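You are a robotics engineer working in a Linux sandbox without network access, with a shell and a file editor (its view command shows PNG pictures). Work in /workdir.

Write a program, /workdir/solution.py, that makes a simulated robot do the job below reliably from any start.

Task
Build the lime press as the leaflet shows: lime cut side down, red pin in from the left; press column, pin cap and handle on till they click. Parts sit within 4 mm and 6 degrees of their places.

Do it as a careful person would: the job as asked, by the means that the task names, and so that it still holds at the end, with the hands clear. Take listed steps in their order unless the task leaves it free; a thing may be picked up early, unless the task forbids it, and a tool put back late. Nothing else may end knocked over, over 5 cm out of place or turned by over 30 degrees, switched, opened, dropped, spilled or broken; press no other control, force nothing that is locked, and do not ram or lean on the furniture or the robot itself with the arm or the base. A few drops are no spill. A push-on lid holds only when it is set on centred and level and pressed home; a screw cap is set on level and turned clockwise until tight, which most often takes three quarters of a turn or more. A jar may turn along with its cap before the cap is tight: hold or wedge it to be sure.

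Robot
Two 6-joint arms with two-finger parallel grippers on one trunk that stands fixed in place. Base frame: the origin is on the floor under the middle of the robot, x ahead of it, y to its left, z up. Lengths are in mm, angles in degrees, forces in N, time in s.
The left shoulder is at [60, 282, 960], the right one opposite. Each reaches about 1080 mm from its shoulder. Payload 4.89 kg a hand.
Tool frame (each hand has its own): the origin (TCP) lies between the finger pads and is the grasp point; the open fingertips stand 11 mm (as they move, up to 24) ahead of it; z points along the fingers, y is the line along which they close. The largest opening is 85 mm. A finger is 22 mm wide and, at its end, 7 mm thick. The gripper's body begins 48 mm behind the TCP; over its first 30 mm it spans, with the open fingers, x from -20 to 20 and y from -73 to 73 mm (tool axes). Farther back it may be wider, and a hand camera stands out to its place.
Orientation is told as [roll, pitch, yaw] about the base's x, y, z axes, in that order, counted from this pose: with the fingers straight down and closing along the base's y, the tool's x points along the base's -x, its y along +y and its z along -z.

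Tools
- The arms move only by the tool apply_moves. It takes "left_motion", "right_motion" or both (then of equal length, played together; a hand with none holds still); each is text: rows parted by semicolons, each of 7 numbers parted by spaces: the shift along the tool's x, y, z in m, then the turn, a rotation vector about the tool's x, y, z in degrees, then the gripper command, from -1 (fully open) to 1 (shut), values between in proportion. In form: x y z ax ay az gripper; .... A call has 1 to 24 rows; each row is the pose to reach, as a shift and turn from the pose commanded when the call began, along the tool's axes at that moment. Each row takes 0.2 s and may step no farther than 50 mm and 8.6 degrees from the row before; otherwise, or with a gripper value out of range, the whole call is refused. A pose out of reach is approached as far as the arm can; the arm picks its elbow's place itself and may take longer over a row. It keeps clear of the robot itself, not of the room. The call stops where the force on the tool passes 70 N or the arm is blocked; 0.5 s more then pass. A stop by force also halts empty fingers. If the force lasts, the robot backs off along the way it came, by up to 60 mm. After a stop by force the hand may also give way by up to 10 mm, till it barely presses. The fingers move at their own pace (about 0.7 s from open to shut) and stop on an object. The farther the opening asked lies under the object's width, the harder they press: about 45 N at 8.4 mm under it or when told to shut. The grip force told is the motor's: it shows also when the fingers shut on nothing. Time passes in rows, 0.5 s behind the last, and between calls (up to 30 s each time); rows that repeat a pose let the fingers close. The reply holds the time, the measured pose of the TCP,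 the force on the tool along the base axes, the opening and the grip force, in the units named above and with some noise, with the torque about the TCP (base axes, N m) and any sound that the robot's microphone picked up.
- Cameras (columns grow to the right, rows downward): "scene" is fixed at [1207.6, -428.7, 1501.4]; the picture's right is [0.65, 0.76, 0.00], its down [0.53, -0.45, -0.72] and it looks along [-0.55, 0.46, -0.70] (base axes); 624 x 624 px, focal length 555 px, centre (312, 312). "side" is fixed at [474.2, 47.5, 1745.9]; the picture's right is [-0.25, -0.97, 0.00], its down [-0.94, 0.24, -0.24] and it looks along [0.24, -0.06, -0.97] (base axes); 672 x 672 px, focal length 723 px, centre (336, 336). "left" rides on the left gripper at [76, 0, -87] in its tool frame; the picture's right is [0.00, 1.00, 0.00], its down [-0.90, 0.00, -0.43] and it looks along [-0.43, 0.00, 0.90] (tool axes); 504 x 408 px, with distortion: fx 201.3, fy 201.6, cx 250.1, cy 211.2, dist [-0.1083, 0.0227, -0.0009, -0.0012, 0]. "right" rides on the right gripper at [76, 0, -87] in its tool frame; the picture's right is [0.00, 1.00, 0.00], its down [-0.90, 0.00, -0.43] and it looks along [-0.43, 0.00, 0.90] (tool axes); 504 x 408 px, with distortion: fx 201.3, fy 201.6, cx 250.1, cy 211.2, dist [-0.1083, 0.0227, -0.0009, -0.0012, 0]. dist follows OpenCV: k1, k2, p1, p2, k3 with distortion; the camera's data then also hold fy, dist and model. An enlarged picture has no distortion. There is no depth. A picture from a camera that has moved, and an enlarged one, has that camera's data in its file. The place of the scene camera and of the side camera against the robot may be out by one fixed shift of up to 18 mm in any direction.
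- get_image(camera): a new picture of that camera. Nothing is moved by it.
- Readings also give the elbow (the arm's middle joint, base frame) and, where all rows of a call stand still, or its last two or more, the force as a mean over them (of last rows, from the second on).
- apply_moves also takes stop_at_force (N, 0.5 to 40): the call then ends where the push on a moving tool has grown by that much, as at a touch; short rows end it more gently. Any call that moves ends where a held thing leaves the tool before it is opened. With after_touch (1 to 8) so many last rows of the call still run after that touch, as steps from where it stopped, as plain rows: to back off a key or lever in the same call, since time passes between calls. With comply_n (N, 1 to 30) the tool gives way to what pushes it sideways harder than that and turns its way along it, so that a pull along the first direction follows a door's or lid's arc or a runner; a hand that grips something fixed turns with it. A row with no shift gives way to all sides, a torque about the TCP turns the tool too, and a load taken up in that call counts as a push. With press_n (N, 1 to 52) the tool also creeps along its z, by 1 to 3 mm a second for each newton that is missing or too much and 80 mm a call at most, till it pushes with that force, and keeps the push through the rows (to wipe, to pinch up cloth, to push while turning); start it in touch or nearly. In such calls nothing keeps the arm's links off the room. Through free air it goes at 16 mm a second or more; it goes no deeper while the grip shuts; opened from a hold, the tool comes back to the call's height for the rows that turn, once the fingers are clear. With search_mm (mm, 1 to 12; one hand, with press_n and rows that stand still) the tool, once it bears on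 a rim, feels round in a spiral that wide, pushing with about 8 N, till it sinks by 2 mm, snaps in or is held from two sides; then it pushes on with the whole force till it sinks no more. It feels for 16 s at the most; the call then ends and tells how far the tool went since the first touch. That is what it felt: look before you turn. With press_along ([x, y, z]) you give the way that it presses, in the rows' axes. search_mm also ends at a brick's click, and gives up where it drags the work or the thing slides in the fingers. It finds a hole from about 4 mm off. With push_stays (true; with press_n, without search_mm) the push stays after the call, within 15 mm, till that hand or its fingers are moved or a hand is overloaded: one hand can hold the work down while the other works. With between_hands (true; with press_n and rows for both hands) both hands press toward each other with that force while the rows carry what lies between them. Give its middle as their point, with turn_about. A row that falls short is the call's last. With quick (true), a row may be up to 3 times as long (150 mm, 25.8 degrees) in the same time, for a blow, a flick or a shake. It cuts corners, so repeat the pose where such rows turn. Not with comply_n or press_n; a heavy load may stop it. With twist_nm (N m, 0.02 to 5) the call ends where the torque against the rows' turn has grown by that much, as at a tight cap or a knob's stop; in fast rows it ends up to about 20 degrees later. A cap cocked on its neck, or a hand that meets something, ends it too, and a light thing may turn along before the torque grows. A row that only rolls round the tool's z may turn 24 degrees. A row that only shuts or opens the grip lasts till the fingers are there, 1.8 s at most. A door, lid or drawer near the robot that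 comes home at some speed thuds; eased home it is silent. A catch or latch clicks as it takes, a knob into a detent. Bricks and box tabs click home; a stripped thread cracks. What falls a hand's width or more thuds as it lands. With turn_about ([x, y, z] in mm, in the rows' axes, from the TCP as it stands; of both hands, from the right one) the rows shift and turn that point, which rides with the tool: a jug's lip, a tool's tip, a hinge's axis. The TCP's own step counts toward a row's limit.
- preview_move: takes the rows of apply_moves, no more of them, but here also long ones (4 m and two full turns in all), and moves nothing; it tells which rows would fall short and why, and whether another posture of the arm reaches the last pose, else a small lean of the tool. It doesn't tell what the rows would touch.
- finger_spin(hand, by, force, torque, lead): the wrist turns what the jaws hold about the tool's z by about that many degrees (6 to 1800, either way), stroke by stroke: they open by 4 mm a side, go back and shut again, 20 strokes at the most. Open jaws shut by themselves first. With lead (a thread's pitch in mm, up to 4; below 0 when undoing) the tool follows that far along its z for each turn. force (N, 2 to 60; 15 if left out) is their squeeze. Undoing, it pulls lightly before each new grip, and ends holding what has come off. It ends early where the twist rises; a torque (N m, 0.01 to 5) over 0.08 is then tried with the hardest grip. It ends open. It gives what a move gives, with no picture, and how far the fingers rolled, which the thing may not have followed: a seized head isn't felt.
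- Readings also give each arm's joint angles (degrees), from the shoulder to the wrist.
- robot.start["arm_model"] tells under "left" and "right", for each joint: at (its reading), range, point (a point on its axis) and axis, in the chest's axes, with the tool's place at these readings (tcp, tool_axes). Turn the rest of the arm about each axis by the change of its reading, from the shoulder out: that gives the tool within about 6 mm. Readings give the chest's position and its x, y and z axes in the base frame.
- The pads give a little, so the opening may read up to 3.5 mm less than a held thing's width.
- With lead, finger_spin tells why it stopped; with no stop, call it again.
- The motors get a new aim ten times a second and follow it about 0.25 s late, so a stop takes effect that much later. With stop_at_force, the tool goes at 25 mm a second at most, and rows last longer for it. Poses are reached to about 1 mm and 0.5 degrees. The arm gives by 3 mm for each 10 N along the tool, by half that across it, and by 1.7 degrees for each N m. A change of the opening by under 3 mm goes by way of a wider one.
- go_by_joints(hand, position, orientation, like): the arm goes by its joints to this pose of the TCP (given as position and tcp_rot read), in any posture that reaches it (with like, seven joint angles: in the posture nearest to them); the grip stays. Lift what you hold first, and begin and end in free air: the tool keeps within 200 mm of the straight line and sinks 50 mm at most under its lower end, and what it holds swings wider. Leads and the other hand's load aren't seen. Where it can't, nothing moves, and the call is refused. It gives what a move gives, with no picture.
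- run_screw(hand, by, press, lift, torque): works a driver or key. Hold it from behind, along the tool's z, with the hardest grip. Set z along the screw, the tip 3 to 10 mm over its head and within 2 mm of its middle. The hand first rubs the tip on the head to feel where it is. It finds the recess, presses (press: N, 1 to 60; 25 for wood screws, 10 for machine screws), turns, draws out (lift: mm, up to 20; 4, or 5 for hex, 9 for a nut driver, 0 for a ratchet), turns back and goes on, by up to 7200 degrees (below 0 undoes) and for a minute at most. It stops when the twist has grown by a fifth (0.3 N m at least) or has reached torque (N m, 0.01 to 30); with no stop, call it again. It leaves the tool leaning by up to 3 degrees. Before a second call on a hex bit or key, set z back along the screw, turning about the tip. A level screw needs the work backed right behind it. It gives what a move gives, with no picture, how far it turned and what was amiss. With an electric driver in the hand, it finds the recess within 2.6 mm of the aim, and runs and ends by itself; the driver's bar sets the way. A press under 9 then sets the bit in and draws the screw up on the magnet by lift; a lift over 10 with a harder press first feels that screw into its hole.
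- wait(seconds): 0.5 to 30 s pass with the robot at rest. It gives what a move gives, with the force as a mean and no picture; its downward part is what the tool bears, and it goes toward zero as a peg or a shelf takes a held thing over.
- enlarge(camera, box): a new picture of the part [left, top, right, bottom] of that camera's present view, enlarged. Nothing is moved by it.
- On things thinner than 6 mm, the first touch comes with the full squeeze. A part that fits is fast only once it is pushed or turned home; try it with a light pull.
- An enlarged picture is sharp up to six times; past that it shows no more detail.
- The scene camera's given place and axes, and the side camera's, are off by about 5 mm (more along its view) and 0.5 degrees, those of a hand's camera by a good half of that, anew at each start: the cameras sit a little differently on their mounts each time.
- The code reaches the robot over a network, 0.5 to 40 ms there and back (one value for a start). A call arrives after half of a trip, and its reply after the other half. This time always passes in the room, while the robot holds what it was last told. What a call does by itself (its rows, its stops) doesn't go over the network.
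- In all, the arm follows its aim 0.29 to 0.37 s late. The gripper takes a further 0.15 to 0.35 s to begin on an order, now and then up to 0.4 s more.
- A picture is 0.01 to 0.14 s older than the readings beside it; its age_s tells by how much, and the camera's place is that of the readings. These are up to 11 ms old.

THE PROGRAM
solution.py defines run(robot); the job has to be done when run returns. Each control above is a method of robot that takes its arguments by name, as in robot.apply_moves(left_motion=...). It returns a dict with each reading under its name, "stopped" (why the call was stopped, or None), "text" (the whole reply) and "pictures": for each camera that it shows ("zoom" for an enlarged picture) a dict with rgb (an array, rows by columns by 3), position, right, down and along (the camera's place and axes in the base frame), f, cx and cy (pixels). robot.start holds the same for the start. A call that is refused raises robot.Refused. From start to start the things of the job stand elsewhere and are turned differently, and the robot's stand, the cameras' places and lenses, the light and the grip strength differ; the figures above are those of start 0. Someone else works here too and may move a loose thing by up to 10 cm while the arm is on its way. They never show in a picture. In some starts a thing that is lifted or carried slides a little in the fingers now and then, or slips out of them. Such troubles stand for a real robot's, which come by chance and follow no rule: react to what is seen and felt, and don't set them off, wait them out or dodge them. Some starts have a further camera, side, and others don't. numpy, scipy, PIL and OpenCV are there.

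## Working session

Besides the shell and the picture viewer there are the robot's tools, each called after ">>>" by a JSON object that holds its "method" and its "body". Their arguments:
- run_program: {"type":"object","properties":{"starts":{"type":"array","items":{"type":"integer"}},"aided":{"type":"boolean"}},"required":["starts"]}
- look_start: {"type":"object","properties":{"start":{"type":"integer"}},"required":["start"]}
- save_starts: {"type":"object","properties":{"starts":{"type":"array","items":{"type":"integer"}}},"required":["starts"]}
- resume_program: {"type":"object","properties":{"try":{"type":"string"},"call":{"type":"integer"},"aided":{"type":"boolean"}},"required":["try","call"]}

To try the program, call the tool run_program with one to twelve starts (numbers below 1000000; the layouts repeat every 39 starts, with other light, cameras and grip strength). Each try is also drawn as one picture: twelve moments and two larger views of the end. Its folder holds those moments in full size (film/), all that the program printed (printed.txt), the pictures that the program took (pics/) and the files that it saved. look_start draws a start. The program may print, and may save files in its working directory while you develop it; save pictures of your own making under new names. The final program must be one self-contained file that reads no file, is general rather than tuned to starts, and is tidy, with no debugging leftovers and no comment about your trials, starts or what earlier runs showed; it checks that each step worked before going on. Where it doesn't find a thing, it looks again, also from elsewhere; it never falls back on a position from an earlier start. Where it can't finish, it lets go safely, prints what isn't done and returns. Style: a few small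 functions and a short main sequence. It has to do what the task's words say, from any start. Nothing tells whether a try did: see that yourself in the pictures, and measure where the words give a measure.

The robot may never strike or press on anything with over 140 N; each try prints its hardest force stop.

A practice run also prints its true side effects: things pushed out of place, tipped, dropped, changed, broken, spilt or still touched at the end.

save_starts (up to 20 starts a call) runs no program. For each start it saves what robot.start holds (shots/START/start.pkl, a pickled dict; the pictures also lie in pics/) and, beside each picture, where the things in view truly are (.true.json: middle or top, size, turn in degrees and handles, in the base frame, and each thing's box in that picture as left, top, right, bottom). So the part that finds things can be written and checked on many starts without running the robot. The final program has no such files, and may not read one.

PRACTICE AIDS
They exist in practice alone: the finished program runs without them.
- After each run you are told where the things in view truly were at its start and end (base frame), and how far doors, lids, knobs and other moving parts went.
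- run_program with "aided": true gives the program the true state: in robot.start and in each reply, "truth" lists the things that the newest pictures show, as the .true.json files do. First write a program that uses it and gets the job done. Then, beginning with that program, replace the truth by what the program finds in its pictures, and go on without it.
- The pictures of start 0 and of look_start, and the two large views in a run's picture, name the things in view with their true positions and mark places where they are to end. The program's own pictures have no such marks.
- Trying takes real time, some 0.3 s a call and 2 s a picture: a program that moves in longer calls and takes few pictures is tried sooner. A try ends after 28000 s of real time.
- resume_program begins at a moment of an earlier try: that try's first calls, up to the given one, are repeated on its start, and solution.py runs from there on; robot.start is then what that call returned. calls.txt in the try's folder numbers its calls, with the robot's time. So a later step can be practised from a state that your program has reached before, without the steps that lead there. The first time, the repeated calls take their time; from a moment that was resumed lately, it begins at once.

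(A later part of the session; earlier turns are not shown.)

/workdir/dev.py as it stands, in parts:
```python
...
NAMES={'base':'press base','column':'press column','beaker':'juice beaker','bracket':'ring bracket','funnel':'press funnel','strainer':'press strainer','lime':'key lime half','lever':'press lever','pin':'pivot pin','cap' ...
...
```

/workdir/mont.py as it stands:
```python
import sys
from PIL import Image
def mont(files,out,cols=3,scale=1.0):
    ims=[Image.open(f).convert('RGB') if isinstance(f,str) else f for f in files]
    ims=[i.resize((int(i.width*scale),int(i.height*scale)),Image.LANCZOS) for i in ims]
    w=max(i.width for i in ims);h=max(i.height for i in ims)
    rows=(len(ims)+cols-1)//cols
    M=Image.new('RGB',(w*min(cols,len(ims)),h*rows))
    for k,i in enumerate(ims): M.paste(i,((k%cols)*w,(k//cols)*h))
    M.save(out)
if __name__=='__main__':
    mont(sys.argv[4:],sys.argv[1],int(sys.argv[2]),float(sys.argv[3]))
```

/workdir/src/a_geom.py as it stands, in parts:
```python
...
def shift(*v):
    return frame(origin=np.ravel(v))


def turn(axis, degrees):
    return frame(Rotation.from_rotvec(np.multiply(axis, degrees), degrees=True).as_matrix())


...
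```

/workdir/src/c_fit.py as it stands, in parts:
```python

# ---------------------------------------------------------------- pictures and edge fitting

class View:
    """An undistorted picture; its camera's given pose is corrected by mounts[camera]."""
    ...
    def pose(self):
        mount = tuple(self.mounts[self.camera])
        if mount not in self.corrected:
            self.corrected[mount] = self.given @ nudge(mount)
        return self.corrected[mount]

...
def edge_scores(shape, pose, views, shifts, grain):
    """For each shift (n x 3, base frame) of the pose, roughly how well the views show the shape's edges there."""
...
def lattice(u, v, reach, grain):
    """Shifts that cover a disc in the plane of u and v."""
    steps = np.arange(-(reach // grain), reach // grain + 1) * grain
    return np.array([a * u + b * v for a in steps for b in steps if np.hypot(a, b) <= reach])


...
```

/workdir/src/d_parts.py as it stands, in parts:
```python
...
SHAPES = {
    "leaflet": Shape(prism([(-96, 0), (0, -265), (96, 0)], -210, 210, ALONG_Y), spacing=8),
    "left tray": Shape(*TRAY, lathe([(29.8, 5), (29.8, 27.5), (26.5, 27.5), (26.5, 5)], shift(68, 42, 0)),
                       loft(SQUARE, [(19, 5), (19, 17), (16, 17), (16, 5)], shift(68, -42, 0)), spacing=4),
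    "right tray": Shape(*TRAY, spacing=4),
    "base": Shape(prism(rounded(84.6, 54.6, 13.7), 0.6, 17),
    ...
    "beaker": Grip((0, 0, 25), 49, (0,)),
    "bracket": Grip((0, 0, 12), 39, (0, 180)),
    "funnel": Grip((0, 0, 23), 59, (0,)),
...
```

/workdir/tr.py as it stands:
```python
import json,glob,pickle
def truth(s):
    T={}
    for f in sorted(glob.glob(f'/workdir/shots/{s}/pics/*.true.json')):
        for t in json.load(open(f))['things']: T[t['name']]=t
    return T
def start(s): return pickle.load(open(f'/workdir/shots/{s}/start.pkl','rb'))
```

View /workdir/v/a.png

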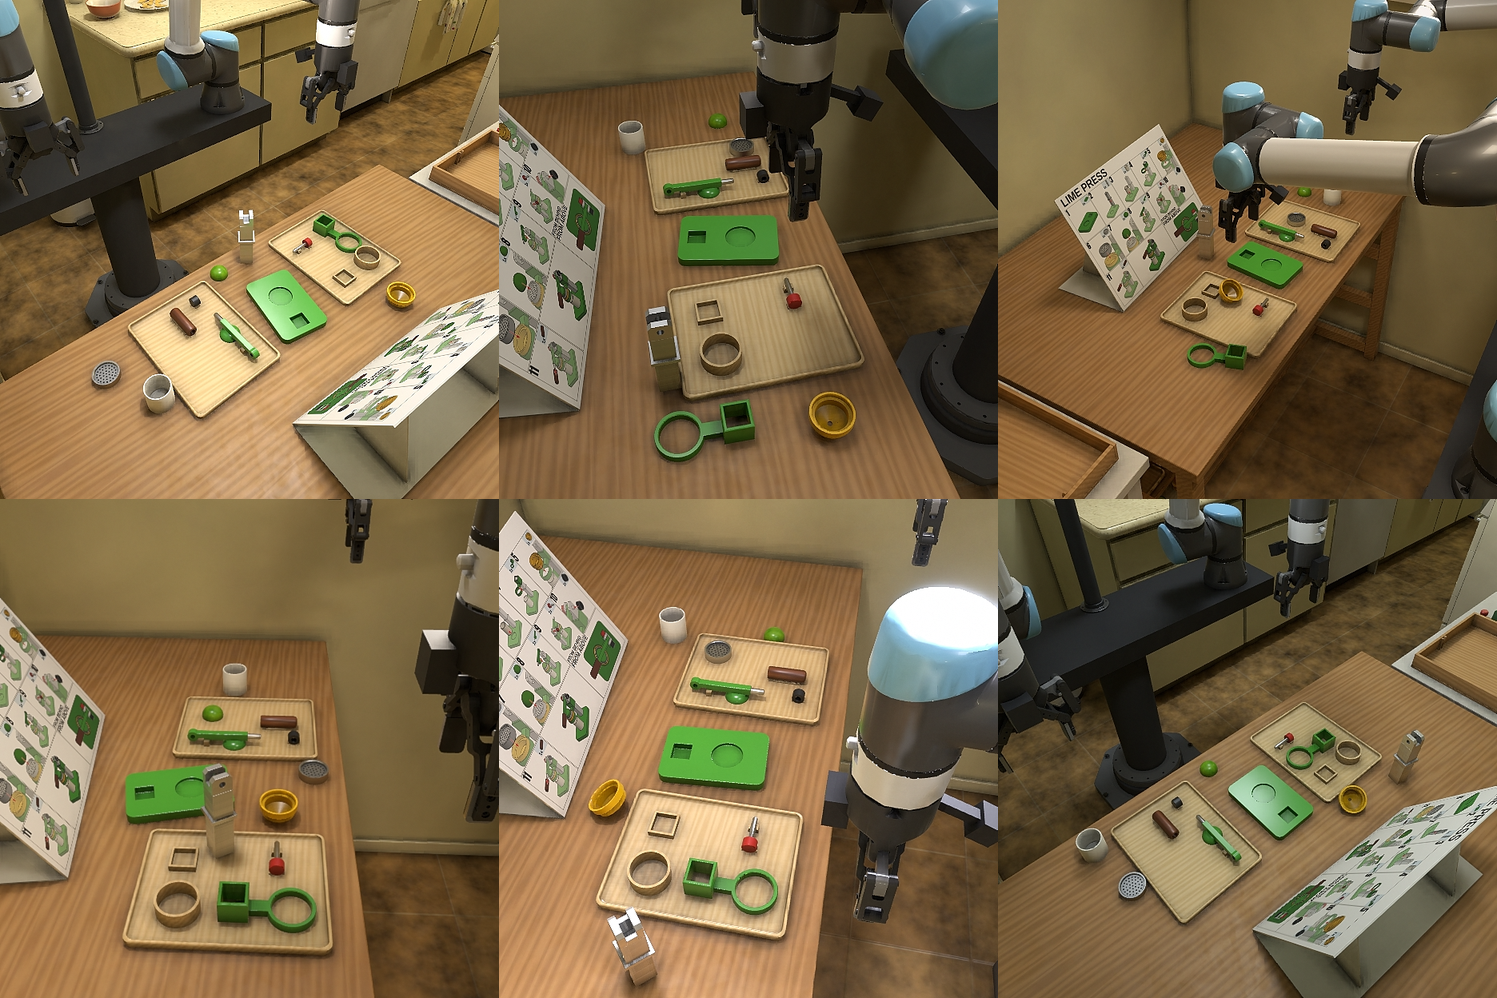

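```bash
cd /workdir && sed -i 's/"bracket": Grip((0, 0, 12), 39, (0, 180)),/"bracket": Grip((0, 0, 13.5), 39, (0, 90, 180, 270)),/' src/d_parts.py && cat > ta.py <<'E'
from dev import *
import tr
ims=[];out={}
for s in (8,10,12,14,17,19,23,24,30,31,32,33,36,37):
    T=tr.truth(s); t=T[NAMES['funnel']]; S=tr.start(s); M={k:np.zeros(6) for k in S['pictures']}
    V=[View(k,p,M) for k,p in S['pictures'].items() if k in('scene','side')]
    c=np.array(t['centre'],float); best=[]
    for a in range(0,360,15):
        g=shift(c)@turn(Z,a)@turn(Y,t['tilt'])@shift(0,0,-16); sc=0
        for v in V:
            L=lattice(v.pose[:3,0],v.pose[:3,1],30,1.5); sc+=edge_scores(SHAPES['funnel'],g,[v],L,1.5).max()
        best.append((sc/len(V),a))
    best.sort(reverse=True); out[s]=best[0][1]
    print(s,t['centre'],t['yaw'],t['tilt'],[(round(b,2),a) for b,a in best[:3]],len(V))
print(out)
E
python3 ta.py
```

```text
8 [918.0, 184.0, 757.0] -74.0 33 [(np.float64(0.44), 330), (np.float64(0.42), 345), (np.float64(0.34), 315)] 2
10 [883.0, 343.0, 757.0] 166.0 33 [(np.float64(0.49), 90), (np.float64(0.46), 105), (np.float64(0.39), 120)] 2
12 [1024.0, 96.0, 757.0] -27.0 33 [(np.float64(0.48), 0), (np.float64(0.41), 345), (np.float64(0.36), 15)] 2
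14 [738.0, 167.0, 762.0] 154.0 33 [(np.float64(0.47), 180), (np.float64(0.45), 195), (np.float64(0.43), 165)] 2
17 [921.0, 52.0, 757.0] -14.0 33 [(np.float64(0.5), 330), (np.float64(0.49), 315), (np.float64(0.46), 345)] 2
19 [1023.0, 283.0, 757.0] -153.0 33 [(np.float64(0.42), 0), (np.float64(0.35), 15), (np.float64(0.31), 345)] 2
23 [834.0, 340.0, 757.0] 140.0 33 [(np.float64(0.48), 90), (np.float64(0.42), 105), (np.float64(0.42), 75)] 2
24 [865.0, 151.0, 757.0] -68.0 33 [(np.float64(0.44), 15), (np.float64(0.38), 30), (np.float64(0.35), 45)] 2
30 [769.0, 9.0, 757.0] -55.0 33 [(np.float64(0.49), 0), (np.float64(0.47), 345), (np.float64(0.43), 15)] 2
31 [974.0, 142.0, 757.0] 90.0 33 [(np.float64(0.46), 0), (np.float64(0.39), 345), (np.float64(0.35), 15)] 2
32 [760.0, 268.0, 757.0] 68.0 16 [(np.float64(0.36), 15), (np.float64(0.34), 0), (np.float64(0.33), 30)] 2
33 [1022.0, 147.0, 757.0] 134.0 33 [(np.float64(0.44), 0), (np.float64(0.39), 15), (np.float64(0.31), 345)] 2
36 [971.0, 308.0, 757.0] -84.0 33 [(np.float64(0.44), 15), (np.float64(0.42), 0), (np.float64(0.34), 30)] 2
37 [871.0, 273.0, 757.0] -45.0 33 [(np.float64(0.41), 0), (np.float64(0.35), 15), (np.float64(0.32), 345)] 2
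{8: 330, 10: 90, 12: 0, 14: 180, 17: 330, 19: 0, 23: 90, 24: 15, 30: 0, 31: 0, 32: 15, 33: 0, 36: 15, 37: 0}
```

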